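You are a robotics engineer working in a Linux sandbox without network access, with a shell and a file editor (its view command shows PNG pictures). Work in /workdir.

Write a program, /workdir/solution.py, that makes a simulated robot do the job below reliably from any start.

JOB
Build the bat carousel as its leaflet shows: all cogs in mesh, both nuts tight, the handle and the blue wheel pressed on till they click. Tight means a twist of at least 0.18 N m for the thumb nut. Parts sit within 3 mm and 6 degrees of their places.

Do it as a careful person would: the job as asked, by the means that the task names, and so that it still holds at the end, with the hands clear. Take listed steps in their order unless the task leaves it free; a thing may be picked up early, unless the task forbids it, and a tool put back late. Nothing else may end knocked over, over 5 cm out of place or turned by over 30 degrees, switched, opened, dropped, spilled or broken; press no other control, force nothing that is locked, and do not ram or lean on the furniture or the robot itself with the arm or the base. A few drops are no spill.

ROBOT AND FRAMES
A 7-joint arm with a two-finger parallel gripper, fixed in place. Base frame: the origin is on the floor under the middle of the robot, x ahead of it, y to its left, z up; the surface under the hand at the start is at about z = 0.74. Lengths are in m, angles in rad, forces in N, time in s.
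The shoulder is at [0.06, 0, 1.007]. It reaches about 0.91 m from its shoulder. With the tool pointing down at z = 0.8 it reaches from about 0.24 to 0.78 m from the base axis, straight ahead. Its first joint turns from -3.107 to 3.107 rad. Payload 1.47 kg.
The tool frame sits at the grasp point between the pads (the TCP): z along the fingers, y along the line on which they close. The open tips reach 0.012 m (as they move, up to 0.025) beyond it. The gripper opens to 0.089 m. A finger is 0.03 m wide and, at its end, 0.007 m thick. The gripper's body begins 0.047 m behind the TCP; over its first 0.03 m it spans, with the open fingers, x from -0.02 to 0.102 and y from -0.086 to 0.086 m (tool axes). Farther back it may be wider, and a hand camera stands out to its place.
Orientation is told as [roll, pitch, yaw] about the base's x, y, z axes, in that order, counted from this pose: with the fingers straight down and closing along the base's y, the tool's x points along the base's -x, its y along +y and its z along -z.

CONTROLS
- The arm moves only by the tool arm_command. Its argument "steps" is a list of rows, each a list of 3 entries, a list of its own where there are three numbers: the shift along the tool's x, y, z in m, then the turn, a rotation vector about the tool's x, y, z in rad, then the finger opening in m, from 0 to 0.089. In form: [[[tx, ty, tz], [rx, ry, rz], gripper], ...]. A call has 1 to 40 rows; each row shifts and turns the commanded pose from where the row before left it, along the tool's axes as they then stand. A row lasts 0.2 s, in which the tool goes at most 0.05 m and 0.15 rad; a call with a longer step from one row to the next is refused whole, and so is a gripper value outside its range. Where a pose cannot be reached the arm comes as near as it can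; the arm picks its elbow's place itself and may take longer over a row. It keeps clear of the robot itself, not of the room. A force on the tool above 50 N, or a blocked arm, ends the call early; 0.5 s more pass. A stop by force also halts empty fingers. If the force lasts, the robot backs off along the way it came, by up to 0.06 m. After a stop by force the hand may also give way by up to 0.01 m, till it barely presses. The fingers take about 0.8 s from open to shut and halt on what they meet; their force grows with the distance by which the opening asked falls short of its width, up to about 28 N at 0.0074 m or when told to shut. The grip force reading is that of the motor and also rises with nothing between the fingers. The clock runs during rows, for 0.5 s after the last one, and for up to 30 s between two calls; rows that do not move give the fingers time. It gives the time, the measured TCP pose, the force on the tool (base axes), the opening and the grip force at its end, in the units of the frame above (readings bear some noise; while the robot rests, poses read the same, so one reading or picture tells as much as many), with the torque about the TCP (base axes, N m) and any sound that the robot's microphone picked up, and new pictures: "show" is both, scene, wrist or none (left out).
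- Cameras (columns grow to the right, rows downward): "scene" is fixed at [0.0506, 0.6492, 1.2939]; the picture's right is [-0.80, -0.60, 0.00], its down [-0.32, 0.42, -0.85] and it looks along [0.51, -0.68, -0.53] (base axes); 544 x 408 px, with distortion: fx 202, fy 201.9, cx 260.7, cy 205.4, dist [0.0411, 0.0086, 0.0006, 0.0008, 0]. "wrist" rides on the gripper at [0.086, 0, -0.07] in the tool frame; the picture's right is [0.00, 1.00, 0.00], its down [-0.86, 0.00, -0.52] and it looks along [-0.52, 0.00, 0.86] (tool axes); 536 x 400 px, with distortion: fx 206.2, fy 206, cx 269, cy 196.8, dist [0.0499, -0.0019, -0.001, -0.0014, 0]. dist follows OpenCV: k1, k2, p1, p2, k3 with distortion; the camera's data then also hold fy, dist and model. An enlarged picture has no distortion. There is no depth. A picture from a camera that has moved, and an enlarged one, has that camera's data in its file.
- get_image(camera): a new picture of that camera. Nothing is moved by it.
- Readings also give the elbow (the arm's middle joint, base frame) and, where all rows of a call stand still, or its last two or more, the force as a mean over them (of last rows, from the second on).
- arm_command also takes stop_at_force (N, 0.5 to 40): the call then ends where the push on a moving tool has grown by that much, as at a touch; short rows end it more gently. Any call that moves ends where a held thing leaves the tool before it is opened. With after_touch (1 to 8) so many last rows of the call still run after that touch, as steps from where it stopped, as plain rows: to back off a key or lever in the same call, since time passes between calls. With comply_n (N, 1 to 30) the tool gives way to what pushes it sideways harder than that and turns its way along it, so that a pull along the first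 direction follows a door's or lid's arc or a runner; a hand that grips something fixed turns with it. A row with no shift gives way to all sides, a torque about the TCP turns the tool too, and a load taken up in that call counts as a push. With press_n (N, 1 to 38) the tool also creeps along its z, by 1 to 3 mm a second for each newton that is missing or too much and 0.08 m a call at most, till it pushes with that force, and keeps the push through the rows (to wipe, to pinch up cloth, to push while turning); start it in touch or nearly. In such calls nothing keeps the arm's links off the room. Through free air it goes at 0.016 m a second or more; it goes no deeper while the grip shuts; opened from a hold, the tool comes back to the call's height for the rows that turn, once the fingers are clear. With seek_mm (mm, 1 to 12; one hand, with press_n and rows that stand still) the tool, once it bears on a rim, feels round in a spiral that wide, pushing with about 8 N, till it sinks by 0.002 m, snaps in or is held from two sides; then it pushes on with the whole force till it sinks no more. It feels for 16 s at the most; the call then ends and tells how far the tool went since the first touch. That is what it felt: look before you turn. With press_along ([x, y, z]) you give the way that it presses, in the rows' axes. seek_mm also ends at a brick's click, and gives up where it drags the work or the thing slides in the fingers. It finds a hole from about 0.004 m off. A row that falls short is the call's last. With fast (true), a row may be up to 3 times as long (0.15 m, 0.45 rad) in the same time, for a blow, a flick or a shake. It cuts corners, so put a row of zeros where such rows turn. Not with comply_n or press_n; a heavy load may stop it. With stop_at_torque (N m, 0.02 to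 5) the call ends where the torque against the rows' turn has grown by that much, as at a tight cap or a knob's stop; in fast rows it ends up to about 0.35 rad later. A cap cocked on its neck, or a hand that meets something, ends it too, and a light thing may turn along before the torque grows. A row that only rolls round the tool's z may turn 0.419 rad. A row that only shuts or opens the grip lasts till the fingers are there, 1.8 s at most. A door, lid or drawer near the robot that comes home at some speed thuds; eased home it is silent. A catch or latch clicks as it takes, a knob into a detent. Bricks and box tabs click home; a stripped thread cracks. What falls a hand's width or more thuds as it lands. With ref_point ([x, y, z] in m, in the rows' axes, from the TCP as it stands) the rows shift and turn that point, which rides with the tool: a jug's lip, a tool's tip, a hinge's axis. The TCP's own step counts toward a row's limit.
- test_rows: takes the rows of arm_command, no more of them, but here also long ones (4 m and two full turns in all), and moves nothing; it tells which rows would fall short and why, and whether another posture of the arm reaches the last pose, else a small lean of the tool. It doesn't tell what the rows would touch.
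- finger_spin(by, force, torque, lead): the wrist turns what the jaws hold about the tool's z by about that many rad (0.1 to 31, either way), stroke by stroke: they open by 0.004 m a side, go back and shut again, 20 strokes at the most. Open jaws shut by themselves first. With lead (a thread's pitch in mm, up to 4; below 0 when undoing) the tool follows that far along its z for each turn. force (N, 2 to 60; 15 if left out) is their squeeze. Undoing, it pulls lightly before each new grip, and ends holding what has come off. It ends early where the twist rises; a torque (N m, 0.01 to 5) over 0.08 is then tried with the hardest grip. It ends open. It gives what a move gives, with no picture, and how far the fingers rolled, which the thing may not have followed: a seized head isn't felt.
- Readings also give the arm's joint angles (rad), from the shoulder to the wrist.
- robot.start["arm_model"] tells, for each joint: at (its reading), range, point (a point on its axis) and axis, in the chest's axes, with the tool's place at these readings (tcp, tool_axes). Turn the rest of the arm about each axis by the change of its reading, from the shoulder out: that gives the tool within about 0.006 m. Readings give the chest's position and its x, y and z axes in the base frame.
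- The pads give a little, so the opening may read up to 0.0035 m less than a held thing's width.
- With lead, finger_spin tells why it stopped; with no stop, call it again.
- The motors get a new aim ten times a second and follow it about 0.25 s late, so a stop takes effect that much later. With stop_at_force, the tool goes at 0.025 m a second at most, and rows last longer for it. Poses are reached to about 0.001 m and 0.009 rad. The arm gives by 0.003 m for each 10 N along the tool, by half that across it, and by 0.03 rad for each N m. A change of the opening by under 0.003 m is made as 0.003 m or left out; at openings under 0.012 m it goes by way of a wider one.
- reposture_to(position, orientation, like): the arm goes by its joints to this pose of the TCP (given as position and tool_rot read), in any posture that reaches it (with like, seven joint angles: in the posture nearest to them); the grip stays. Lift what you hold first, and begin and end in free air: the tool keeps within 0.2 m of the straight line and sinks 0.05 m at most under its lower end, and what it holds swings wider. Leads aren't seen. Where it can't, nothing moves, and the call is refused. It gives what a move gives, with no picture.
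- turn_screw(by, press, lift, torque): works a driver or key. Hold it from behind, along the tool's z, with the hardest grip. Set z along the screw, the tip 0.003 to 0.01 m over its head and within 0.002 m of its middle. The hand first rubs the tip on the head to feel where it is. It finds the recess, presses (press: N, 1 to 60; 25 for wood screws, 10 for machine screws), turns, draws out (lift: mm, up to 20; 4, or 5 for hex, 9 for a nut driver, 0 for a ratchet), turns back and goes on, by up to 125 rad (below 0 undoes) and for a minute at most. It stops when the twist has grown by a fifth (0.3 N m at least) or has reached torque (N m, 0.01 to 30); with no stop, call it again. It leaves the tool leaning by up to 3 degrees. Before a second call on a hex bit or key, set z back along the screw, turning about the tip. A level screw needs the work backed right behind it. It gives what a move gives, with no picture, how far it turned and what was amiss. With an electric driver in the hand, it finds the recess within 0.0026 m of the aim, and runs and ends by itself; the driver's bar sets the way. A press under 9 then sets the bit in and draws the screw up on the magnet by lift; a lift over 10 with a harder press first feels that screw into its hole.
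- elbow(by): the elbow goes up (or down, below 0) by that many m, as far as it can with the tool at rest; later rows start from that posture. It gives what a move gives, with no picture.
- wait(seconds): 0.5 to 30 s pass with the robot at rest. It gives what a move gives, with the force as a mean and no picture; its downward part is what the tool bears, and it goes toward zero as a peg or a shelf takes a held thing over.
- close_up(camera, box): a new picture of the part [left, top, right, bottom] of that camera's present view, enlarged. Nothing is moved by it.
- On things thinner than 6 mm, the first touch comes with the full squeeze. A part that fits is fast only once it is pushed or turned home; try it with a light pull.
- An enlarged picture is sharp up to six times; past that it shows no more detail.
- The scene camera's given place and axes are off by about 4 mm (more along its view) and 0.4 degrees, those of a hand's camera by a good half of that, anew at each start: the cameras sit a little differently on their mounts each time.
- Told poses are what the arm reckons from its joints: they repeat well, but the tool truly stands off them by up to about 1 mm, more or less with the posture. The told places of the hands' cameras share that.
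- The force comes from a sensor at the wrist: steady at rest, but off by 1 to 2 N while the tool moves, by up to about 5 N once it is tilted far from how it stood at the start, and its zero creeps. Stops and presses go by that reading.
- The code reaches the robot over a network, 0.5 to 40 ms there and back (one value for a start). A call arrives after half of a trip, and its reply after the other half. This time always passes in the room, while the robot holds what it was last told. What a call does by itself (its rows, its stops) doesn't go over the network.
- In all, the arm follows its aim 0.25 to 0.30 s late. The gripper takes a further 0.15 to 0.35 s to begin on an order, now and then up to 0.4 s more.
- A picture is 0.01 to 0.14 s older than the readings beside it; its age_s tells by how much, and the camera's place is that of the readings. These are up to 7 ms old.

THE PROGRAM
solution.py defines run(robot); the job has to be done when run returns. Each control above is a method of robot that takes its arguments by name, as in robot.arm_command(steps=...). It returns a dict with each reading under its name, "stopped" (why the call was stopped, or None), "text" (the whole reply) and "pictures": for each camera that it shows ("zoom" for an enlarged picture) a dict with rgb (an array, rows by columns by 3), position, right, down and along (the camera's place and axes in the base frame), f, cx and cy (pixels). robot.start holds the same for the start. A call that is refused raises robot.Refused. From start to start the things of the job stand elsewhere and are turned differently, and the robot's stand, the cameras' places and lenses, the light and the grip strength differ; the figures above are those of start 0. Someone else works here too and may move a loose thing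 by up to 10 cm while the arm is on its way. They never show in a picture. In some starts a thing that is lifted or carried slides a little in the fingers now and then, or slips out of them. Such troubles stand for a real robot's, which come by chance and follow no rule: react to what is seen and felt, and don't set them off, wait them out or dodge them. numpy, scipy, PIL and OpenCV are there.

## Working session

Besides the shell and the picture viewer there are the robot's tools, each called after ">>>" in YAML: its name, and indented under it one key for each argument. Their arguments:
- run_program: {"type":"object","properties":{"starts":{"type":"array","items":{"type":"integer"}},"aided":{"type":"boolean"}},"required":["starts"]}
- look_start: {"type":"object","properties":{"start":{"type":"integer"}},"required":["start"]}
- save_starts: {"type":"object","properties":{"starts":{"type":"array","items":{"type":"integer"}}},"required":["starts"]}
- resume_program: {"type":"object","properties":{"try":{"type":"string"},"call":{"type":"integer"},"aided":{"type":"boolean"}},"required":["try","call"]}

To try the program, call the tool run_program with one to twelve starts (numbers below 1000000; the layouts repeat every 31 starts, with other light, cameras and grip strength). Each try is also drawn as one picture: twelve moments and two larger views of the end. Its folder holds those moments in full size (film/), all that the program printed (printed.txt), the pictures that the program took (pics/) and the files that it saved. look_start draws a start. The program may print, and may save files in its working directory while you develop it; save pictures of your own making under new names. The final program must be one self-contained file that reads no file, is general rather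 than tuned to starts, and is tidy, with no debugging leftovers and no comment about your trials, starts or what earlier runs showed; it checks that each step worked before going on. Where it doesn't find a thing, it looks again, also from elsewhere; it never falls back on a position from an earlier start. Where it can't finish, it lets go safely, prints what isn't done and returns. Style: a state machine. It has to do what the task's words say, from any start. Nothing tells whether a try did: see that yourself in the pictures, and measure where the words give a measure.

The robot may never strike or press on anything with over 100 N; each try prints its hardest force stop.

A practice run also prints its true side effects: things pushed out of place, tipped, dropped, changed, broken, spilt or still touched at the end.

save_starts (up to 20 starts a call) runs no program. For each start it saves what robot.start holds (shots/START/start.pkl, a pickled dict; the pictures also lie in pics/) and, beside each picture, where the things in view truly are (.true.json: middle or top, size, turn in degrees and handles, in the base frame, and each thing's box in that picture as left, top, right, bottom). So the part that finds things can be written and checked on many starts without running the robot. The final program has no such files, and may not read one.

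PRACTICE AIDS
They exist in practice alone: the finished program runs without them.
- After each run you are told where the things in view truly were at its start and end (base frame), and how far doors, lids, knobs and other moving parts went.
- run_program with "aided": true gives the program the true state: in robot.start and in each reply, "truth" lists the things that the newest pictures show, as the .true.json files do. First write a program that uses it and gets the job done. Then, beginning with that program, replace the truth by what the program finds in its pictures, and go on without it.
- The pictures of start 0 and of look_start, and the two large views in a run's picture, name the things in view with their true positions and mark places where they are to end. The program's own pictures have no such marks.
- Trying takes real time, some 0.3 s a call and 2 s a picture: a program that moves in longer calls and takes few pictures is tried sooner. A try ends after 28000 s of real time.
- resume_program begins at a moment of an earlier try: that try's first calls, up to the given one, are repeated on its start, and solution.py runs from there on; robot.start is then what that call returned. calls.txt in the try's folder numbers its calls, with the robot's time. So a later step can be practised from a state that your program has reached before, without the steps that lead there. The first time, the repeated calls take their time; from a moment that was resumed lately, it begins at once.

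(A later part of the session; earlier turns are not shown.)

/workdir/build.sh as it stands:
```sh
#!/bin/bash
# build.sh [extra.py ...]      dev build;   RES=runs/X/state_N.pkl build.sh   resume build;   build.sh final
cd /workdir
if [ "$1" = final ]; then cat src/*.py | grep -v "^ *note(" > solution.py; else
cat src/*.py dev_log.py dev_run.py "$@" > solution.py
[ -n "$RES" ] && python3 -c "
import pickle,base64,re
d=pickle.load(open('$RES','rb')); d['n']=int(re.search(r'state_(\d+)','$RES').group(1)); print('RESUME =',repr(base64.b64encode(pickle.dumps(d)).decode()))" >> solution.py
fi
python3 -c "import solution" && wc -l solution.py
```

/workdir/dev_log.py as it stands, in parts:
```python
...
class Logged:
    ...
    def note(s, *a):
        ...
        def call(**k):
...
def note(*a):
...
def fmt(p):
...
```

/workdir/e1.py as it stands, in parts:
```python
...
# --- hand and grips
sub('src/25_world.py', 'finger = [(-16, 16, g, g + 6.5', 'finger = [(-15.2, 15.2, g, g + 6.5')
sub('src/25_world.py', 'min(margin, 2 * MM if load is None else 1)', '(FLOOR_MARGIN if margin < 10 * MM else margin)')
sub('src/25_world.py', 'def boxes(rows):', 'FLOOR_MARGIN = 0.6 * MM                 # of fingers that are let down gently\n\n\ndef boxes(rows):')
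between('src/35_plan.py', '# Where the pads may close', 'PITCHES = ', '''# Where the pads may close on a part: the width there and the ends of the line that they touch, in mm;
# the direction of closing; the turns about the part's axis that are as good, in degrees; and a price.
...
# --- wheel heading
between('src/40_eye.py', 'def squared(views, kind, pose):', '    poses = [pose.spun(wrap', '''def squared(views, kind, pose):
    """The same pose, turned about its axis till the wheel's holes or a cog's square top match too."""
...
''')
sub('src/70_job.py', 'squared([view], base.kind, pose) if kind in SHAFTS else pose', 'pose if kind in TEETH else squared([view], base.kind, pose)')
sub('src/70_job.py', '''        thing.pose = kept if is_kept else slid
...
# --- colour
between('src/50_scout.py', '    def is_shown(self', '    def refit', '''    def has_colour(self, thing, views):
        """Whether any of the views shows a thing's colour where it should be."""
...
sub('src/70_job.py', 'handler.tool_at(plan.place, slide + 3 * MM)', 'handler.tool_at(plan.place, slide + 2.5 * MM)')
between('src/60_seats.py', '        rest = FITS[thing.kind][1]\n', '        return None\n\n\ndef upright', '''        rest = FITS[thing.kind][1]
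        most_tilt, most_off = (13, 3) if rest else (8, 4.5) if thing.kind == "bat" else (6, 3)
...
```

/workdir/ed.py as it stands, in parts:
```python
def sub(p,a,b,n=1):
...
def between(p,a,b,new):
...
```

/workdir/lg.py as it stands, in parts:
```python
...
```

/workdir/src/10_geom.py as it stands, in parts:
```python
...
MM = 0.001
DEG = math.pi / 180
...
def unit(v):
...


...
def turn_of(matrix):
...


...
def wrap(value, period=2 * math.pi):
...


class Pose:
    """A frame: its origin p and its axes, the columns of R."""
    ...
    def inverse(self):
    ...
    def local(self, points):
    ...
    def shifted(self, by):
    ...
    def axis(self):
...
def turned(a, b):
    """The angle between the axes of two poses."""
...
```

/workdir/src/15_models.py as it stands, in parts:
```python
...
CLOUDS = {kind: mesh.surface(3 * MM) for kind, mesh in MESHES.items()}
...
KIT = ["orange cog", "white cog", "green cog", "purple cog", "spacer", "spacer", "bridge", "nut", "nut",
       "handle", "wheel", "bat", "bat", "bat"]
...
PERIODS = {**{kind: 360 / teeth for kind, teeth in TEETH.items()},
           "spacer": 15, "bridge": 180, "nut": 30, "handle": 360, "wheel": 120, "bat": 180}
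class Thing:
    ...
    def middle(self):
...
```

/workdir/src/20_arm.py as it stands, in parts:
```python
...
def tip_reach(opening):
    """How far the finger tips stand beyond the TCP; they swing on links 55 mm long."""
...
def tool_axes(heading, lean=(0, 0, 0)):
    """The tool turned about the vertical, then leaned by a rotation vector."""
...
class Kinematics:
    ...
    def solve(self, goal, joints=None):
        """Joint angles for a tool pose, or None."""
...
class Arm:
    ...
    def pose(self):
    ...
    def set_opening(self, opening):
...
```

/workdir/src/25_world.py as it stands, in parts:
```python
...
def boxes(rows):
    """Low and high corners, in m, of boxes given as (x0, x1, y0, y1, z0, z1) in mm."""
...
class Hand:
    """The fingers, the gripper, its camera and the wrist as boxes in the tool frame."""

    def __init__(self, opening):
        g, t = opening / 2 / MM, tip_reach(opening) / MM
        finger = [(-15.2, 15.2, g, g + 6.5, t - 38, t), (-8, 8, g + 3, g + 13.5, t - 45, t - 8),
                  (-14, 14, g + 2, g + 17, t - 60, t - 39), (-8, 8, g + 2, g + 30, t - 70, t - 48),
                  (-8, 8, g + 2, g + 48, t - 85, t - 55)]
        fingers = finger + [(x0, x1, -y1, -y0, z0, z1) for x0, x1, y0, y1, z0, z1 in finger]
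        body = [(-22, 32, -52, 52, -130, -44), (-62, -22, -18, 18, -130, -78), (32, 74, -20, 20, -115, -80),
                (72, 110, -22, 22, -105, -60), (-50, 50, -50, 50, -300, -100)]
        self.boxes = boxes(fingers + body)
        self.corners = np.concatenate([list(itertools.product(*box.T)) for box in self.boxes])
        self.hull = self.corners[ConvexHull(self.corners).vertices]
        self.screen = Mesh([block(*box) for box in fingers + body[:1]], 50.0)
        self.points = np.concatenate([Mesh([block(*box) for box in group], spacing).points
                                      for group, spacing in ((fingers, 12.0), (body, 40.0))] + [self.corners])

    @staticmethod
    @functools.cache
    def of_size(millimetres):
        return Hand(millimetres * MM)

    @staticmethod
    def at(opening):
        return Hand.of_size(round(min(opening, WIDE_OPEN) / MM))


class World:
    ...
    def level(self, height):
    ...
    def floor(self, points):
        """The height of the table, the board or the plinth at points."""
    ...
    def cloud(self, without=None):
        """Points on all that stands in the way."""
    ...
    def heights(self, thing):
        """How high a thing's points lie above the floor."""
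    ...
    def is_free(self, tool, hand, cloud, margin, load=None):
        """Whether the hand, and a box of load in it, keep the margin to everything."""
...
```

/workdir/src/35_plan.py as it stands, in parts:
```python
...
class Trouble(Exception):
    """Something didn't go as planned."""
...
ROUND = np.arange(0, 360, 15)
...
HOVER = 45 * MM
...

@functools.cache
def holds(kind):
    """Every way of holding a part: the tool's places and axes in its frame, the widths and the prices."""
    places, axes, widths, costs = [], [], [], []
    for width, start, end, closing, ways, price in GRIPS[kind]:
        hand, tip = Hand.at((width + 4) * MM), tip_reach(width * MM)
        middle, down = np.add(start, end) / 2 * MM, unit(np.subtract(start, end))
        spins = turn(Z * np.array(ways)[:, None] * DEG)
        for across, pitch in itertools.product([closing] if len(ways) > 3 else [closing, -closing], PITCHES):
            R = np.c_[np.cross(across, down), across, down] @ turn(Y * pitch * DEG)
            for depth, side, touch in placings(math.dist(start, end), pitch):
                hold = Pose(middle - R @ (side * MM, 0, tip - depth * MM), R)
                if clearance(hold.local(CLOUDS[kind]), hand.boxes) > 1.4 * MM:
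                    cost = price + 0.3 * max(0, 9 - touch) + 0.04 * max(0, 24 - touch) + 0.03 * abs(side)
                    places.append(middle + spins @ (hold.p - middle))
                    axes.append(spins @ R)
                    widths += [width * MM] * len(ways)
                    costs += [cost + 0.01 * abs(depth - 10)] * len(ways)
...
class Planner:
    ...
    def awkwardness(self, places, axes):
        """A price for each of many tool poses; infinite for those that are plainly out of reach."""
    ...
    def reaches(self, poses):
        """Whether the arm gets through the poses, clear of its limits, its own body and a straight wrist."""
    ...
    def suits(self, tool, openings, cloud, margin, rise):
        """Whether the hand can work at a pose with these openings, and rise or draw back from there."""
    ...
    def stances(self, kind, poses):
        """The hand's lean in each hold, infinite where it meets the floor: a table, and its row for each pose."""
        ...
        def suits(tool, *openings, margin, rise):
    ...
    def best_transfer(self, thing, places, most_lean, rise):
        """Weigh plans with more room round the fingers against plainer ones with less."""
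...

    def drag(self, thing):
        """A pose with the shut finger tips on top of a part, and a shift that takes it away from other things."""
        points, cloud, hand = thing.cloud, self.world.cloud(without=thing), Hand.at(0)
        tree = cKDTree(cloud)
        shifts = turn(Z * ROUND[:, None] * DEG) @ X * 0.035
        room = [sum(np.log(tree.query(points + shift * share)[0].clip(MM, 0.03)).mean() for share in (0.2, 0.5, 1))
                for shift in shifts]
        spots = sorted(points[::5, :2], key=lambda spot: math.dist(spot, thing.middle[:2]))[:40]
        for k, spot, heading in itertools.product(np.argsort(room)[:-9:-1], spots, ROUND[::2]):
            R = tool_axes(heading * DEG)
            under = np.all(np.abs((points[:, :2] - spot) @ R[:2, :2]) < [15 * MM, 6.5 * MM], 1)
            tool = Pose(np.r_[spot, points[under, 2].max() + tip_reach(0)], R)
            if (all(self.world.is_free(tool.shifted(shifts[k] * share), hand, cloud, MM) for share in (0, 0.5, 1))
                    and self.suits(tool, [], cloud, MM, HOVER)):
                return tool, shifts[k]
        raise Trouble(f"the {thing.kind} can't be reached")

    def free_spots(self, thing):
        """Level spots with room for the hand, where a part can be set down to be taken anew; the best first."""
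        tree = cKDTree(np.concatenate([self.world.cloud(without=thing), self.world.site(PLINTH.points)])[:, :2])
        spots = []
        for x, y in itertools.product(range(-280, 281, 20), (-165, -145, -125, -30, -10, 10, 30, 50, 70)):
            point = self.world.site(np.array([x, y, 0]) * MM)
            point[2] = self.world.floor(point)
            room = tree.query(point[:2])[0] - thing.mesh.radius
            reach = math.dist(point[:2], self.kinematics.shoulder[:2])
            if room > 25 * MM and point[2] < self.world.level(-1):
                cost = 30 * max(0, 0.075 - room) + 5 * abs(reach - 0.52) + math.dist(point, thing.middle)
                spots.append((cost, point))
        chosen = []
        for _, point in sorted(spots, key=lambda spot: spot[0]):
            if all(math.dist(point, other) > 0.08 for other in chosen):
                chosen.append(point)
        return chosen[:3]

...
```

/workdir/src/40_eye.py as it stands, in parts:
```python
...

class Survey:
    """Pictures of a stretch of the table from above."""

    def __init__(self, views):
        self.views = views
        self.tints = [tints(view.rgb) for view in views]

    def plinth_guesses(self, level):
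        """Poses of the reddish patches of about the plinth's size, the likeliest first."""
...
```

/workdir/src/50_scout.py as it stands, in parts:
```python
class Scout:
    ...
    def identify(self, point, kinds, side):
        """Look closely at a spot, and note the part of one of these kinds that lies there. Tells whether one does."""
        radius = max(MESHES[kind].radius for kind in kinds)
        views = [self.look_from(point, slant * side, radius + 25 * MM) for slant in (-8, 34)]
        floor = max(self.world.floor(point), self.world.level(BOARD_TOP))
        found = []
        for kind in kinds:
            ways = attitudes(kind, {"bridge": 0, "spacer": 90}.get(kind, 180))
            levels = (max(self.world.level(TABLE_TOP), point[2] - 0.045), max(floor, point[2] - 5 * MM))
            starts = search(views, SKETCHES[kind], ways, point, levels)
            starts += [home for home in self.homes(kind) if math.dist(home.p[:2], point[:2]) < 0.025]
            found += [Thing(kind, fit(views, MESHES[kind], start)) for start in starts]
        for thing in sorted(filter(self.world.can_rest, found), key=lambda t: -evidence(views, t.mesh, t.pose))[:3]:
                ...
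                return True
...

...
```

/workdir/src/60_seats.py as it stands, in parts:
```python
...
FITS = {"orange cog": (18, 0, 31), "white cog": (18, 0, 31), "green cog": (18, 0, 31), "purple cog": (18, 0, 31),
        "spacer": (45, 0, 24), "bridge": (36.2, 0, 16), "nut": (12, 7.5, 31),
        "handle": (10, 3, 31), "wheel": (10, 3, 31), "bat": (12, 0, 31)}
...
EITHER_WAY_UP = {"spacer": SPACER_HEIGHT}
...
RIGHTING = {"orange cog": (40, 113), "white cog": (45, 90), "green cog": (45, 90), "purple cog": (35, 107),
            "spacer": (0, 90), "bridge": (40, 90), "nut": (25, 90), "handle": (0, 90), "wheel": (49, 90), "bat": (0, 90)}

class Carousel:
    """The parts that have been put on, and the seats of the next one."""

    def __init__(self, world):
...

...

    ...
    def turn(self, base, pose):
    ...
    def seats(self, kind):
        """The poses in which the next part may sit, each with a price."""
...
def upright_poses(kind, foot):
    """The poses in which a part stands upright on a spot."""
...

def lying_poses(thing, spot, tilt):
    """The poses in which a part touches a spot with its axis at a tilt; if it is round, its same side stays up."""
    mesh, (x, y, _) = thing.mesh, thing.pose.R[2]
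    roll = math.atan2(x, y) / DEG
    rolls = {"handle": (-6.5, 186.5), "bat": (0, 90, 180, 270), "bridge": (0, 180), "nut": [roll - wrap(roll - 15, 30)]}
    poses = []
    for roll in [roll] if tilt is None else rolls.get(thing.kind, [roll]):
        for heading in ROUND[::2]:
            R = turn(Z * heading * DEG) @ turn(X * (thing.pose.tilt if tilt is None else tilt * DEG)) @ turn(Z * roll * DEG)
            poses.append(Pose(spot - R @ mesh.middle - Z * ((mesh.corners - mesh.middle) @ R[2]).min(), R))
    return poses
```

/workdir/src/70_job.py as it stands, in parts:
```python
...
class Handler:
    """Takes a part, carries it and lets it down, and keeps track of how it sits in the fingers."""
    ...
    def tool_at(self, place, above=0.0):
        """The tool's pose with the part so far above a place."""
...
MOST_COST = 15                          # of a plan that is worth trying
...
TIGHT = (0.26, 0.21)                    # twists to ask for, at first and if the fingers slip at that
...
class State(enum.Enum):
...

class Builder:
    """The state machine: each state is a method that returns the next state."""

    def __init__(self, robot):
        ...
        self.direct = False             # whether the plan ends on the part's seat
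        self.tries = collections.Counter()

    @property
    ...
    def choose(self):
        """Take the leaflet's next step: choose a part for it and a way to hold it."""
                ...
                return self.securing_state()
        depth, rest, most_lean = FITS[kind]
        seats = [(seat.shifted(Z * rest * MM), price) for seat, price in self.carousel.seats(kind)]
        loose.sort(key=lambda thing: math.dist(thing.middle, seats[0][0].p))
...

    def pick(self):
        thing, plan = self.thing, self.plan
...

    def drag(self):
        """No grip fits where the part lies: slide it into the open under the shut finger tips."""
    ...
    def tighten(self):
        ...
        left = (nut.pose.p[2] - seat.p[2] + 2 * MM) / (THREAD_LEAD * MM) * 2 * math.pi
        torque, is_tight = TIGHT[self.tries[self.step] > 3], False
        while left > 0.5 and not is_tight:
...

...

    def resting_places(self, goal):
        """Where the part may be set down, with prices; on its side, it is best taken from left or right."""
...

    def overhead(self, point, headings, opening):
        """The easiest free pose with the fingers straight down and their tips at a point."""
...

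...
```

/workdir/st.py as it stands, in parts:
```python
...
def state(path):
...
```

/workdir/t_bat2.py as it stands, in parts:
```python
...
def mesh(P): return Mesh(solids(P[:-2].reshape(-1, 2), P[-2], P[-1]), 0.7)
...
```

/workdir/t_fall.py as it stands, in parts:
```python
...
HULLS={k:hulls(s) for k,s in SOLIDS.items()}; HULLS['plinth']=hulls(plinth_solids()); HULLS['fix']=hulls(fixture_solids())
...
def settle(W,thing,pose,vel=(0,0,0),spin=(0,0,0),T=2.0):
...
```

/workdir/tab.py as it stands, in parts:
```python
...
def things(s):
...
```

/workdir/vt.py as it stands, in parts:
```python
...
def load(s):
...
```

```bash
cd /workdir && cat > t_dbg.py <<'E'
from t_fall import *
import warnings; warnings.simplefilter('ignore')
F=pickle.load(open('data/falls0.pkl','rb'))+pickle.load(open('data/falls1.pkl','rb'))
def case(n):
    f,i,p,R=F[n]; b=state(f); b.thing=th=b.world.things[i]; th.pose=Pose(p,R)
    for t in b.world.things:
        if t.kind==th.kind and t is not th and t not in b.carousel.parts: CLOUDS['other']=CLOUDS[t.kind]; t.kind='other'; HULLS['other']=[]
    return b,th
E
cat > t_d1.py <<'E'
from t_dbg import *
b,th=case(458); P=b.planner; S=b.world.site.inverse()
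b.choose(); th.pose=settle(b.world,th,b.plan.place.shifted(Z*0.0005)); print(fmt(S@th.pose), len(b.carousel.parts))
off,ax,w,c=holds('bat'); cloud=b.world.cloud(th)
st=P.stances('bat',[th.pose])[0][0]
up=b.resting_places('upright'); le,rows=P.stances('bat',[p for p,_ in up])
for i in np.flatnonzero((w>0.03)):
    h=Pose(off[i],ax[i]); T=th.pose@h
    if T.axis[2]>-0.3: continue
    print(i,'pick lean',round(180-T.tilt/DEG),'st',np.round(st[i]),'low',np.round((T(Hand.at(w[i]).hull)[:,2].min()-b.world.floor(th.middle))/MM,2),'up',np.round(le[:,i]),'awk',np.round(P.awkwardness(T.p[None],T.R[None]),2),P.suits(T,[w[i],w[i]+0.0064],cloud,0.0012,0.055))
print(b.world.heights(th).min())
E
python3 t_d1.py
```

```text
[-262.7 -10.1 -17.8] tilt 92.0 head 90.3 12
6392 pick lean 58 st inf low -34.62 up [inf] awk [2.5] False
6394 pick lean 58 st inf low -35.22 up [inf] awk [2.5] False
6396 pick lean 50 st inf low -18.4 up [inf] awk [2.04] False
6398 pick lean 50 st inf low -19.0 up [inf] awk [2.04] False
6400 pick lean 43 st inf low -1.84 up [inf] awk [1.63] True
6402 pick lean 43 st inf low -2.44 up [inf] awk [1.63] True
6404 pick lean 35 st 35.0 low 1.04 up [inf] awk [1.26] True
6406 pick lean 35 st 35.0 low 0.44 up [inf] awk [1.26] True
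6408 pick lean 28 st 28.0 low 1.06 up [inf] awk [0.94] True
6410 pick lean 28 st 28.0 low 0.46 up [inf] awk [0.94] True
6412 pick lean 20 st 20.0 low 1.09 up [inf] awk [0.66] True
6414 pick lean 20 st 20.0 low 0.49 up [inf] awk [0.66] True
6416 pick lean 13 st 13.0 low 1.11 up [inf] awk [0.42] True
6418 pick lean 13 st 13.0 low 0.51 up [inf] awk [0.42] True
6420 pick lean 5 st 5.0 low 1.14 up [inf] awk [0.23] True
6422 pick lean 5 st 5.0 low 0.54 up [inf] awk [0.23] True
6424 pick lean 2 st 2.0 low 0.62 up [inf] awk [0.15] True
6426 pick lean 2 st inf low 0.02 up [inf] awk [0.15] False
6428 pick lean 10 st 10.0 low 1.12 up [inf] awk [0.3] True
6430 pick lean 10 st 10.0 low 0.52 up [inf] awk [0.3] True
6432 pick lean 17 st 17.0 low 1.1 up [inf] awk [0.49] True
6434 pick lean 17 st 17.0 low 0.5 up [inf] awk [0.49] True
6436 pick lean 25 st 25.0 low 1.07 up [inf] awk [0.73] True
6438 pick lean 25 st 25.0 low 0.47 up [inf] awk [0.73] True
6440 pick lean 32 st 32.0 low 1.05 up [inf] awk [1.01] True
6442 pick lean 32 st 32.0 low 0.45 up [inf] awk [1.01] True
6444 pick lean 40 st 40.0 low 1.02 up [inf] awk [1.34] False
6446 pick lean 40 st 40.0 low 0.42 up [inf] awk [1.34] False
6448 pick lean 47 st 47.0 low 1.0 up [45.] awk [1.71] False
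6450 pick lean 47 st 47.0 low 0.4 up [45.] awk [1.71] False
6452 pick lean 55 st 55.0 low 0.98 up [38.] awk [2.13] False
6454 pick lean 55 st 55.0 low 0.38 up [38.] awk [2.13] False
6456 pick lean 62 st 62.0 low 0.96 up [30.] awk [2.59] False
6458 pick lean 62 st 62.0 low 0.37 up [30.] awk [2.59] False
6476 pick lean 62 st inf low -43.18 up [30.] awk [2.66] False
6478 pick lean 62 st inf low -43.78 up [30.] awk [2.66] False
6480 pick lean 55 st inf low -27.25 up [38.] awk [2.2] False
6482 pick lean 55 st inf low -27.85 up [38.] awk [2.2] False
6484 pick lean 47 st inf low -10.84 up [45.] awk [1.78] False
6486 pick lean 47 st inf low -11.44 up [45.] awk [1.78] False
6488 pick lean 40 st 40.0 low 1.02 up [52.] awk [1.41] False
6490 pick lean 40 st 40.0 low 0.42 up [52.] awk [1.41] False
6492 pick lean 32 st 32.0 low 1.05 up [60.] awk [1.09] False
6494 pick lean 32 st 32.0 low 0.45 up [60.] awk [1.09] False
6496 pick lean 25 st 25.0 low 1.07 up [68.] awk [0.81] False
6498 pick lean 25 st 25.0 low 0.47 up [68.] awk [0.81] False
6500 pick lean 17 st 17.0 low 1.1 up [inf] awk [0.57] False
6502 pick lean 17 st 17.0 low 0.5 up [inf] awk [0.57] False
6504 pick lean 10 st 10.0 low 1.12 up [inf] awk [0.38] False
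6506 pick lean 10 st 10.0 low 0.52 up [inf] awk [0.38] False
6508 pick lean 2 st 2.0 low 0.62 up [inf] awk [0.23] True
6510 pick lean 2 st inf low 0.02 up [inf] awk [0.23] False
6512 pick lean 5 st 5.0 low 1.14 up [inf] awk [0.3] True
6514 pick lean 5 st 5.0 low 0.54 up [inf] awk [0.3] True
6516 pick lean 13 st 13.0 low 1.11 up [inf] awk [0.5] True
6518 pick lean 13 st 13.0 low 0.51 up [inf] awk [0.5] True
6520 pick lean 20 st 20.0 low 1.09 up [inf] awk [0.73] True
6522 pick lean 20 st 20.0 low 0.49 up [inf] awk [0.73] True
6524 pick lean 28 st 28.0 low 1.06 up [inf] awk [1.02] True
6526 pick lean 28 st 28.0 low 0.46 up [inf] awk [1.02] True
6528 pick lean 35 st 35.0 low 1.04 up [inf] awk [1.34] True
6530 pick lean 35 st 35.0 low 0.44 up [inf] awk [1.34] True
6532 pick lean 43 st 43.0 low 1.01 up [inf] awk [1.71] True
6534 pick lean 43 st 43.0 low 0.41 up [inf] awk [1.71] True
6536 pick lean 50 st 50.0 low 0.99 up [inf] awk [2.13] True
6538 pick lean 50 st 50.0 low 0.39 up [inf] awk [2.13] False
6540 pick lean 58 st 58.0 low 0.97 up [inf] awk [2.58] True
6542 pick lean 58 st 58.0 low 0.37 up [inf] awk [2.58] False
-4.489375771132842e-08
```

```bash
cd /workdir && cat > t_d1.py <<'E'
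from t_dbg import *
b,th=case(458); P=b.planner; S=b.world.site.inverse()
b.choose(); th.pose=settle(b.world,th,b.plan.place.shifted(Z*0.0005)); print(fmt(S@th.pose), len(b.carousel.parts), th.pose.p, th.pose.axis)
off,ax,w,c=holds('bat'); cloud=b.world.cloud(th)
for i in (6444,6448,6452,6488,6492):
    h=Pose(off[i],ax[i]); T=th.pose@h
    print(i,T.axis,T.R[:,0],b.world.is_free(T,Hand.at(w[i]),cloud,0.0012),b.world.is_free(T,Hand.at(w[i]),cloud[:0],0.0012),P.kinematics.solve(T),P.reaches([T]))
print([np.round(S(p)/MM) for p in P.free_spots(th)], S(b.world.clutter).min(0), S(b.world.clutter).max(0))
for k in set(KIT): print(k,len(holds(k)[0]))
E
python3 t_d1.py
```

```text
[-262.7 -10.1 -17.8] tilt 92.0 head 90.3 12 [0.53 0.23 0.75] [-0.   -1.   -0.04]
6444 [ 0.    0.64 -0.77] [0.   0.77 0.64] False True [ 0.16  0.45  0.01  2.13  1.09  0.78 -2.29] True
6448 [ 0.    0.73 -0.68] [0.   0.68 0.73] False True [ 0.1   0.49  0.01  2.11  1.2   0.89 -2.43] True
6452 [ 0.    0.81 -0.58] [0.   0.58 0.81] False True [ 0.04  0.54  0.01  2.09  1.27  1.02 -2.53] True
6488 [ 0.    0.64 -0.77] [-0.   -0.77 -0.64] False False [0.16 0.45 0.01 2.13 1.09 0.78 0.85] True
6492 [ 0.    0.53 -0.85] [-0.   -0.85 -0.53] False True [0.22 0.42 0.01 2.14 0.95 0.68 1.01] True
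[array([-240.,  -10.,  -22.]), array([-240.,   70.,  -22.]), array([-280., -125.,  -31.])] [ 0.34 -0.4  -0.02] [0.55 0.08 0.02]
spacer 90736
handle 32954
wheel 88800
bridge 23876
purple cog 68808
orange cog 76968
bat 8892
nut 43476
white cog 37124
green cog 48796
```

```bash
cd /workdir && cat >> t_dbg.py <<'E'
def plot(b,th,half=110,extra=()):
    S=b.world.site.inverse(); c=S(th.middle)/MM; k=400/(2*half); im=np.full((400,400,3),255,np.uint8)
    def px(p): return (int((p[0]-c[0])*k+200),int(200-(p[1]-c[1])*k))
    for x0,x1,y0,y1 in ((-330,330,-75,225),(-124,124,-49.5,49.5)): cv2.rectangle(im,px((x0,y0)),px((x1,y1)),(150,150,150),1)
    P=S(b.world.cloud(th))/MM
    for p in P[np.argsort(P[:,2])]: cv2.circle(im,px(p),1,(int(np.clip(60+2*p[2],0,255)),140,0),-1)
    for p in S(th.cloud)/MM: cv2.circle(im,px(p),1,(0,0,255),-1)
    for q in extra:
        for p in S(q)/MM: cv2.circle(im,px(p),1,(200,0,200),-1)
    return im
E
cat > t_d1.py <<'E'
from t_dbg import *
ims=[]
for n in (578,209,145,242,468,606):
    b,th=case(n); im=plot(b,th); cv2.putText(im,f'{n} {th.kind} {fmt(b.world.site.inverse()@th.pose)}',(2,12),0,0.4,(0,0,0)); ims.append(im)
cv2.imwrite('v/cases.png',np.vstack([np.hstack(ims[:3]),np.hstack(ims[3:])]))
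E
python3 t_d1.py
```

```text
(no output)
```

View /workdir/v/cases.png

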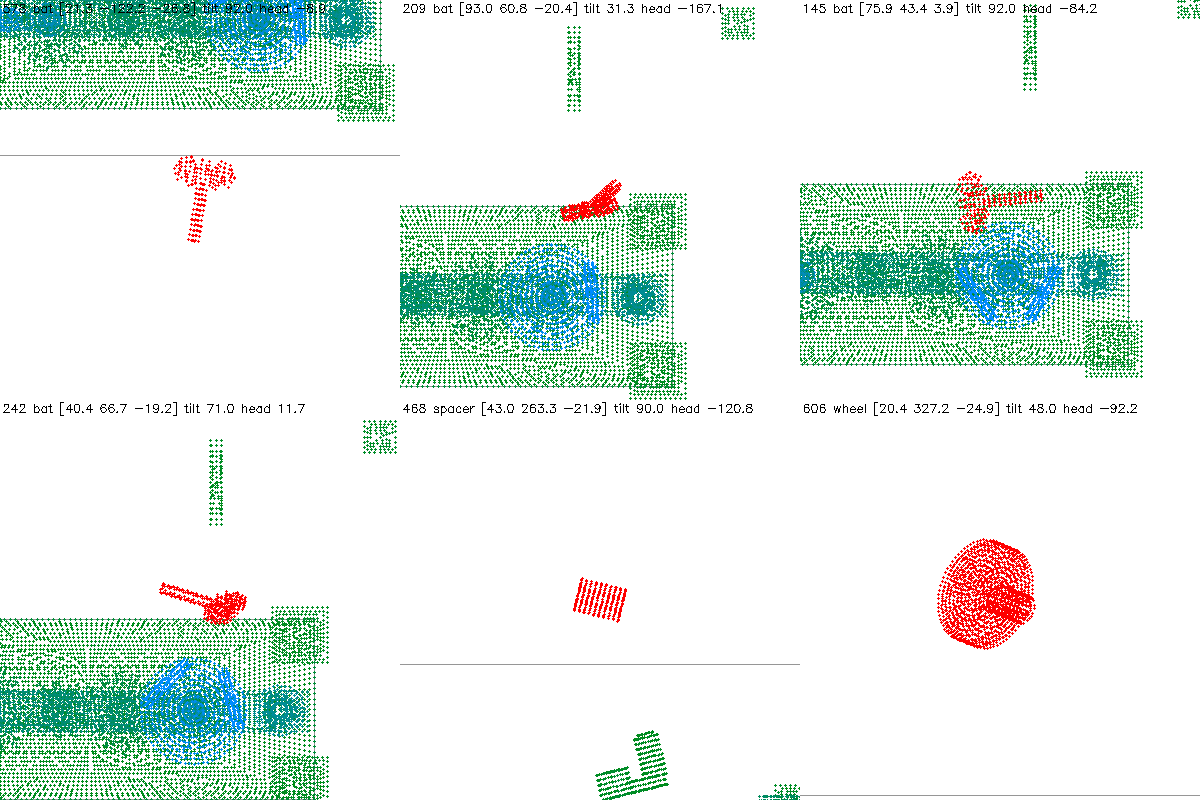

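```bash
cd /workdir && python3 - <<'E'
from ed import *
between('src/70_job.py','        depth, rest, most_lean = FITS[kind]\n        seats = [','    def pick(self):','''        loose.sort(key=lambda thing: math.dist(thing.middle, self.carousel.seats(kind)[0][0].p))
        for goal, self.thing in itertools.product(Goal, loose):
            self.plan, self.direct = self.plan_move(goal), goal in (Goal.SEAT, Goal.SEAT_ASLANT)
            if self.plan:
                return State.PICK
        return State.DRAG

''')
sub('src/70_job.py','''class Builder:
''','''class Goal(enum.Enum):
    """Where a part may be taken in one move, the best first."""
    SEAT = enum.auto()
    UPRIGHT = enum.auto()
    SEAT_ASLANT = enum.auto()
    SIDE = enum.auto()
    AS_IT_LIES = enum.auto()


class Builder:
''')
between('src/70_job.py','    def resting_places(self, goal):','    def overhead(','''    def plan_move(self, goal):
        """The plan that takes the part to a goal, or None; it is laid down only where a better move follows."""
        depth, rest, most_lean = FITS[self.thing.kind]
        most_lean = {Goal.SEAT: most_lean, Goal.UPRIGHT: 55}.get(goal, 61)
        places = self.places(goal)
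        for _ in range(12):
            plan = self.planner.best_transfer(self.thing, places, most_lean, (depth - rest + 30) * MM)
            if plan is None or plan.cost > MOST_COST:
                break
            if goal not in (Goal.SIDE, Goal.AS_IT_LIES) or self.leads_on(plan.place, goal):
                return plan
            places = [(place, price) for place, price in places
                      if math.dist(place.p[:2], plan.place.p[:2]) > 0.03 or turned(place, plan.place) > 20 * DEG]
        return None

    def leads_on(self, place, goal):
        """Whether the part, once let go at a place, can be taken to a better goal."""
        thing, pose = self.thing, self.thing.pose
        thing.pose = place
        thing.pose = place.shifted(-Z * self.world.heights(thing).min())
        is_good = any(self.plan_move(better) for better in Goal if better.value < goal.value)
        thing.pose = pose
        return is_good

    def places(self, goal):
        """The part's poses at a goal, with prices; on its side, it is best taken from left or right."""
        thing, places = self.thing, []
        if goal in (Goal.SEAT, Goal.SEAT_ASLANT):
            rest = FITS[thing.kind][1] * MM
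            return [(seat.shifted(Z * rest), price) for seat, price in self.carousel.seats(thing.kind)]
        tipped, on_side = RIGHTING[thing.kind]
        for rank, spot in enumerate(self.planner.free_spots(thing)):
            if goal is Goal.UPRIGHT:
                places += [(pose, 0.3 * rank) for pose in upright_poses(thing.kind, spot)]
                if thing.pose.tilt > (tipped + 10) * DEG > 10 * DEG:
                    places += [(pose, 0.3 * rank + 2) for pose in lying_poses(thing, spot, tipped)]
            else:
                outward = unit(spot * [1, 1, 0])
                poses = lying_poses(thing, spot, on_side if goal is Goal.SIDE else None)
                places += [(pose, 0.3 * rank + 2 * abs(pose.axis @ outward + 0.3)) for pose in poses]
        falls = (0,) if goal is Goal.UPRIGHT and not tipped else (0, 6, 12)
        return [(pose.shifted(Z * fall * MM), price + 0.2 * fall) for pose, price in places for fall in falls]

''')
between('src/60_seats.py','def lying_poses(',None,'''def lying_poses(thing, spot, tilt):
    """The poses in which a part touches a spot with its axis at a tilt, or just as it lies now."""
    mesh, (x, y, z) = thing.mesh, thing.pose.R[2]
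    rolls = [math.atan2(x, y) / DEG]
    if tilt is None:
        tilt = thing.pose.tilt / DEG
    elif thing.kind in RESTING_ROLLS:
        rolls = RESTING_ROLLS[thing.kind]
    elif abs(z) > 0.9:
        rolls = ROUND[1::2]
    elif thing.kind == "nut":
        rolls[0] -= wrap(rolls[0] - 15, 30)
    poses = []
    for roll, heading in itertools.product(rolls, ROUND[::2]):
        R = turn(Z * heading * DEG) @ turn(X * tilt * DEG) @ turn(Z * roll * DEG)
        poses.append(Pose(spot - R @ mesh.middle - Z * ((mesh.corners - mesh.middle) @ R[2]).min(), R))
    return poses
''')
sub('src/60_seats.py','''

class Carousel:''','''# The turns about its axis at which a part that isn't round rests on its side.
RESTING_ROLLS = {"handle": (-6.5, 186.5), "bat": (0, 90, 180, 270), "bridge": (0, 180)}


class Carousel:''')
between('src/35_plan.py','    def drag(self, thing):','    def free_spots(','''    def drag(self, thing):
        """A pose with the shut finger tips on top of a part, and a shift that takes it away from other things."""
        points, cloud, hand = thing.cloud, self.world.cloud(without=thing), Hand.at(0)
        tree, chart = cKDTree(cloud), cKDTree(cloud[:, :2])

        def room(shift):
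            ways = [points + shift * share for share in (0.2, 0.5, 1)]
            passage = sum(np.log(tree.query(way)[0].clip(MM, 0.03)).mean() for way in ways)
            climb = max(0, self.world.floor(ways[-1]).max() - points[:, 2].min() - 2 * MM)
            return passage + 30 * chart.query(thing.middle[:2] + shift[:2])[0] - 300 * climb

        shifts = sorted(turn(Z * ROUND[:, None] * DEG) @ X * 0.035, key=room, reverse=True)[:8]
        spots = sorted(points[::5, :2], key=lambda spot: math.dist(spot, thing.middle[:2]))[:30]
        for lean, shift, spot, heading in itertools.product((0, 20, 40), shifts, spots, ROUND[::2]):
            R = tool_axes(heading * DEG, np.cross(Z, unit(shifts[0])) * lean * DEG)
            tool = Pose(np.r_[spot, points[:, 2].max()] - R[:, 2] * tip_reach(0), R)
            tool = tool.shifted(-Z * hand.headroom(tool, points))
            if (all(self.world.is_free(tool.shifted(shift * share), hand, cloud, MM) for share in (0, 0.5, 1))
                    and self.suits(tool, [], cloud, MM, HOVER)):
                return tool, shift
        raise Trouble(f"the {thing.kind} can't be reached")

''')
sub('src/25_world.py','''    @staticmethod
    @functools.cache
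    def of_size''','''    def headroom(self, tool, points):
        """How far the hand can come down from a pose before it touches any of the points."""
        up = tool.R[2] + 1e-9
        crossings = (self.boxes[:, :, None] - tool.local(points)) / up
        enter, leave = crossings.min(1).max(-1), crossings.max(1).min(-1)
        return enter[enter < leave].min(initial=1)

    @staticmethod
    @functools.cache
    def of_size''')
sub('src/50_scout.py','''ways = attitudes(kind, {"bridge": 0, "spacer": 90}.get(kind, 180))''','''ways = attitudes(kind)''')
between('src/40_eye.py','@functools.cache\ndef attitudes','class Survey','''@functools.cache
def attitudes(kind):
    """The ways that a part may lie."""
    if kind == "bridge":                # flat or on edge
        return [turn(Z * a * DEG) @ turn(X * roll * DEG) for a in np.arange(0, 180, 1.5) for roll in (0, 90)]
    spin, step = (20, 20) if PERIODS[kind] > 40 else (14, 15)
    spins = np.linspace(0, PERIODS[kind], round(PERIODS[kind] / spin) if kind != "nut" else 1, endpoint=False)
    found = []
    for tilt in np.linspace(0, 180, 2 * round(90 / step) + 1):
        count = max(1, round(360 * math.sin(tilt * DEG) / step))
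        for way in np.arange(count) * 2 * math.pi / count if tilt <= 90 or kind not in EITHER_WAY_UP else ():
            lean = turn(np.array([math.cos(way), math.sin(way), 0]) * tilt * DEG)
            found += [lean @ turn(Z * a * DEG) for a in spins]
    return found


''')
sub('src/70_job.py','torque, is_tight = TIGHT[self.tries[self.step] > 3], False','''self.spins[self.step] += 1
        torque, is_tight = TIGHT[self.spins[self.step] > 2], False''')
sub('src/70_job.py','''        self.tries = collections.Counter()
''','''        self.tries = collections.Counter()      # for each step of the leaflet
        self.spins = collections.Counter()      # tries at tightening, likewise
''')
E
./build.sh && (python3 t_cover.py 0/1 all 208 209 211 458 578 83 145 242 > /tmp/a.txt & python3 t_cover.py 0/1 all 135 170 43 544 173 180 199 261 > /tmp/b.txt; wait); cat /tmp/a.txt /tmp/b.txt
```

```text
2191 solution.py
ok 83 bat [153.3 47.7 -17.9] tilt 92.0 head -3.2 | w6 c3.3 2>0 t90>92 | w34 c9.9 47>45 t0>0 | w6 c0.6 0>0 4s
ok 145 bat [75.9 43.4 3.9] tilt 92.0 head -84.2 | drag [-0. 35.] | drag [-25.  25.] | w34 c11.6 47>45 t0>0 | w6 c0.7 0>0 19s
ok 208 bat [211.0 175.2 -17.9] tilt 92.0 head 117.5 | w34 c6.3 13>15 t90>92 | w34 c9.7 62>30 2s
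ok 209 bat [93.0 60.8 -20.4] tilt 31.3 head -167.1 | drag [ 9. 34.] | drag [25. 25.] | w6 c1.6 2>0 t90>92 | w34 c9.7 62>30 6s
ok 211 bat [-9.0 29.3 45.5] tilt 179.9 head 36.0 | w6 c9.9 30>60 t90>92 | w34 c9.6 62>30 7s
ok 242 bat [40.4 66.7 -19.2] tilt 71.0 head 11.7 | drag [-25.  25.] | w6 c7.0 13>15 t90>92 | w34 c9.9 47>45 t0>0 | w6 c0.6 0>0 16s
ok 458 bat [189.2 189.1 -17.9] tilt 92.0 head 68.5 | w6 c1.7 2>0 t90>92 | w34 c9.9 47>45 t0>0 | w6 c0.6 0>0 2s
ok 578 bat [21.3 -122.2 -26.8] tilt 92.0 head -8.9 | drag [ -0. -35.] | w6 c2.2 2>0 t90>92 | w34 c9.9 47>45 t0>0 | w6 c0.6 0>0 4s
ok 43 nut [220.3 -4.4 -8.0] tilt 180.0 head 17.8 | w27 c12.0 30>60 t90>90 | w27 c5.2 60>30 9s
ok 135 nut [20.3 138.4 -8.0] tilt 180.0 head 95.2 | w27 c11.7 30>60 t90>90 | w27 c5.2 60>30 6s
ok 170 nut [-82.5 -34.5 13.8] tilt 179.9 head -151.7 | w27 c2.9 0>0 t180>180 | w27 c11.7 30>60 t90>90 | w27 c5.2 60>30 22s
ok 173 nut [-97.8 33.5 13.8] tilt 179.9 head -113.2 | w27 c2.7 0>0 t180>180 | w27 c11.7 30>60 t90>90 | w27 c5.2 60>30 22s
ok 180 nut [-104.1 37.3 13.8] tilt 179.9 head -102.8 | w27 c12.2 30>60 t90>90 | w27 c5.2 60>30 4s
ok 199 nut [86.6 -92.6 -17.1] tilt 180.0 head 21.0 | w27 c2.4 0>0 t180>180 | w27 c11.5 30>60 t90>90 | w27 c5.6 37>28 t25>0 | w27 c0.6 0>0 10s
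ok 261 nut [108.3 41.5 13.8] tilt 179.9 head 57.0 | w27 c12.3 30>60 t90>90 | w27 c5.2 60>30 3s
ok 544 nut [-107.1 39.4 13.8] tilt 179.9 head 174.5 | w27 c12.2 30>60 t90>90 | w27 c5.2 60>30 3s
```

```bash
cd /workdir && cat > x_drop.py <<'E'

# ---- dev only: let parts fall in mid-carry, to exercise the recovery
MAX_CALLS = 3000
DROP = dict(p=0.6, kinds=set(KIT), done=collections.Counter(), rng=None, seed=0, lo=0.1, hi=0.9)
_carry = Handler.carry
def carry(self, place, above):
    D = DROP; arm = self.arm
    if D['rng'] is None: D['rng'] = np.random.default_rng(int(abs(self.world.site.p[0]) * 1e7) % 100000 + D['seed'])
    on_plinth = self.world.floor(place.p) > self.world.level(-1)
    if self.thing.kind in D['kinds'] and on_plinth and D['done'][self.thing.kind] < KIT.count(self.thing.kind) and math.dist(arm.aim.p[:2], place.p[:2]) > 0.03:
        D['done'][self.thing.kind] += 1
        if D['rng'].random() < D['p']:
            corners = self.grip(self.thing.mesh.corners)
            way = self.scout.planner.way(self.tool_at(place, above), arm.gap + 0.012, self.thing, np.array([corners.min(0), corners.max(0)]))[:38]
            k = int(D['rng'].uniform(D['lo'], D['hi']) * len(way)); was = arm.opening; wide = min(arm.gap + 0.014, 0.089)
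            rows, last = [], arm.aim
            for n, pose in enumerate(way[:k + 5]):
                step = last.inverse() @ pose; last = pose
                rows.append([step.p.tolist(), turn_of(step.R).tolist(), was if n < k - 1 else wide])
            arm.call('arm_command', steps=rows); arm.set_opening(wide); arm.set_opening(was)
            note('DROPPED', self.thing.kind, 'near', fmt(self.world.site.inverse() @ way[min(k, len(way) - 1)] @ self.grip))
            raise Trouble('dropped on purpose')
    return _carry(self, place, above)
Handler.carry = carry
E
python3 lg.py 026_start1 -c -n | grep "== choose" | tail -5; ls runs/026_start1/state* | tail -5
```

```text
== choose (call 288) handle direct=True w38 open52 cost 8.87 lean 37->53 tip [ 9.93 -2.58 -0.61] cpu 5.9
== choose (call 319) wheel direct=True w58 open72 cost 0.40 lean 0->0 tip [ 0. 0. 20.1] cpu 4.1
== choose (call 368) bat direct=True w6 open20 cost 0.72 lean 0->0 tip [ 0. 0. 18.7] cpu 1.0
== choose (call 390) bat direct=True w6 open20 cost 0.71 lean 0->0 tip [ 0. 0. 17.5] cpu 0.0
== choose (call 410) bat direct=True w6 open20 cost 0.80 lean 0->0 tip [ 0. 0. 18.7] cpu 0.0
runs/026_start1/state_0319.pkl
runs/026_start1/state_0368.pkl
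runs/026_start1/state_0390.pkl
runs/026_start1/state_0410.pkl
runs/026_start1/state_0430.pkl
```

```bash
cd /workdir && echo "DROP.update(p=1.0, kinds={'bat'})" > x_cfg.py && RES=runs/026_start1/state_0368.pkl ./build.sh x_drop.py x_cfg.py
```

```text
2217 solution.py
```

>>> resume_program:
  try: "026_start1"
  call: 368
  aided: true

```text
start 1: the program ran to its end; ended at 1975 s after 468 calls; force stops 0; side effects: none; picture: runs/028_start1/film.png
truly, at the start (base frame, m): orange cog middle [0.755, 0.397, 0.779], turned -137.0 degrees; white cog middle [0.402, 0.135, 0.751], turned 93.0 degrees; green cog middle [0.527, 0.412, 0.757], turned 172.0 degrees; purple cog middle [0.721, 0.094, 0.779], turned 147.0 degrees; spacer pillar middle [0.673, 0.355, 0.761], turned -46.0 degrees; spacer pillar middle [0.587, 0.229, 0.761], turned -139.0 degrees; bridge bar middle [0.668, 0.07, 0.763], turned -90.0 degrees; flying bat middle [0.693, -0.09, 0.772], turned -90.0 degrees; flying bat middle [0.693, -0.156, 0.772], turned -90.0 degrees; flying bat middle [0.693, -0.222, 0.772], turned -90.0 degrees; thumb nut middle [0.458, -0.075, 0.75], turned 100.0 degrees; thumb nut middle [0.474, -0.151, 0.756], turned 42.0 degrees; winding handle middle [0.725, 0.018, 0.757], turned -17.0 degrees; bat wheel middle [0.598, -0.21, 0.768], turned -90.0 degrees; carousel plinth middle [0.543, 0.07, 0.782], turned -90.0 degrees; bat carousel board middle [0.618, 0.07, 0.75], turned -90.0 degrees
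truly, at the end (base frame, m): orange cog middle [0.544, 0.128, 0.802], turned -89.0 degrees; white cog middle [0.543, 0.089, 0.783], turned 107.0 degrees; green cog middle [0.544, 0.052, 0.783], turned 120.0 degrees; purple cog middle [0.543, 0.013, 0.802], turned 127.0 degrees; spacer pillar middle [0.543, -0.035, 0.783], turned -173.0 degrees; bridge bar middle [0.543, 0.07, 0.8], turned -90.0 degrees; flying bat middle [0.645, -0.143, 0.752], turned -107.0 degrees; flying bat middle [0.668, -0.059, 0.752], turned -17.0 degrees; thumb nut middle [0.543, -0.035, 0.811], turned -145.0 degrees; winding handle middle [0.534, 0.128, 0.837], turned 1.0 degrees; bat wheel middle [0.543, 0.013, 0.841], turned -143.0 degrees; carousel plinth middle [0.543, 0.07, 0.782], turned -90.0 degrees; bat carousel board middle [0.618, 0.07, 0.75], turned -90.0 degrees
put_on: dropped on purpose
put_on: dropped on purpose
find: the bat isn't found
put_on: dropped on purpose
find: the bat isn't found
Not done: bat, bat, bat
parts 11 cpu 79
```

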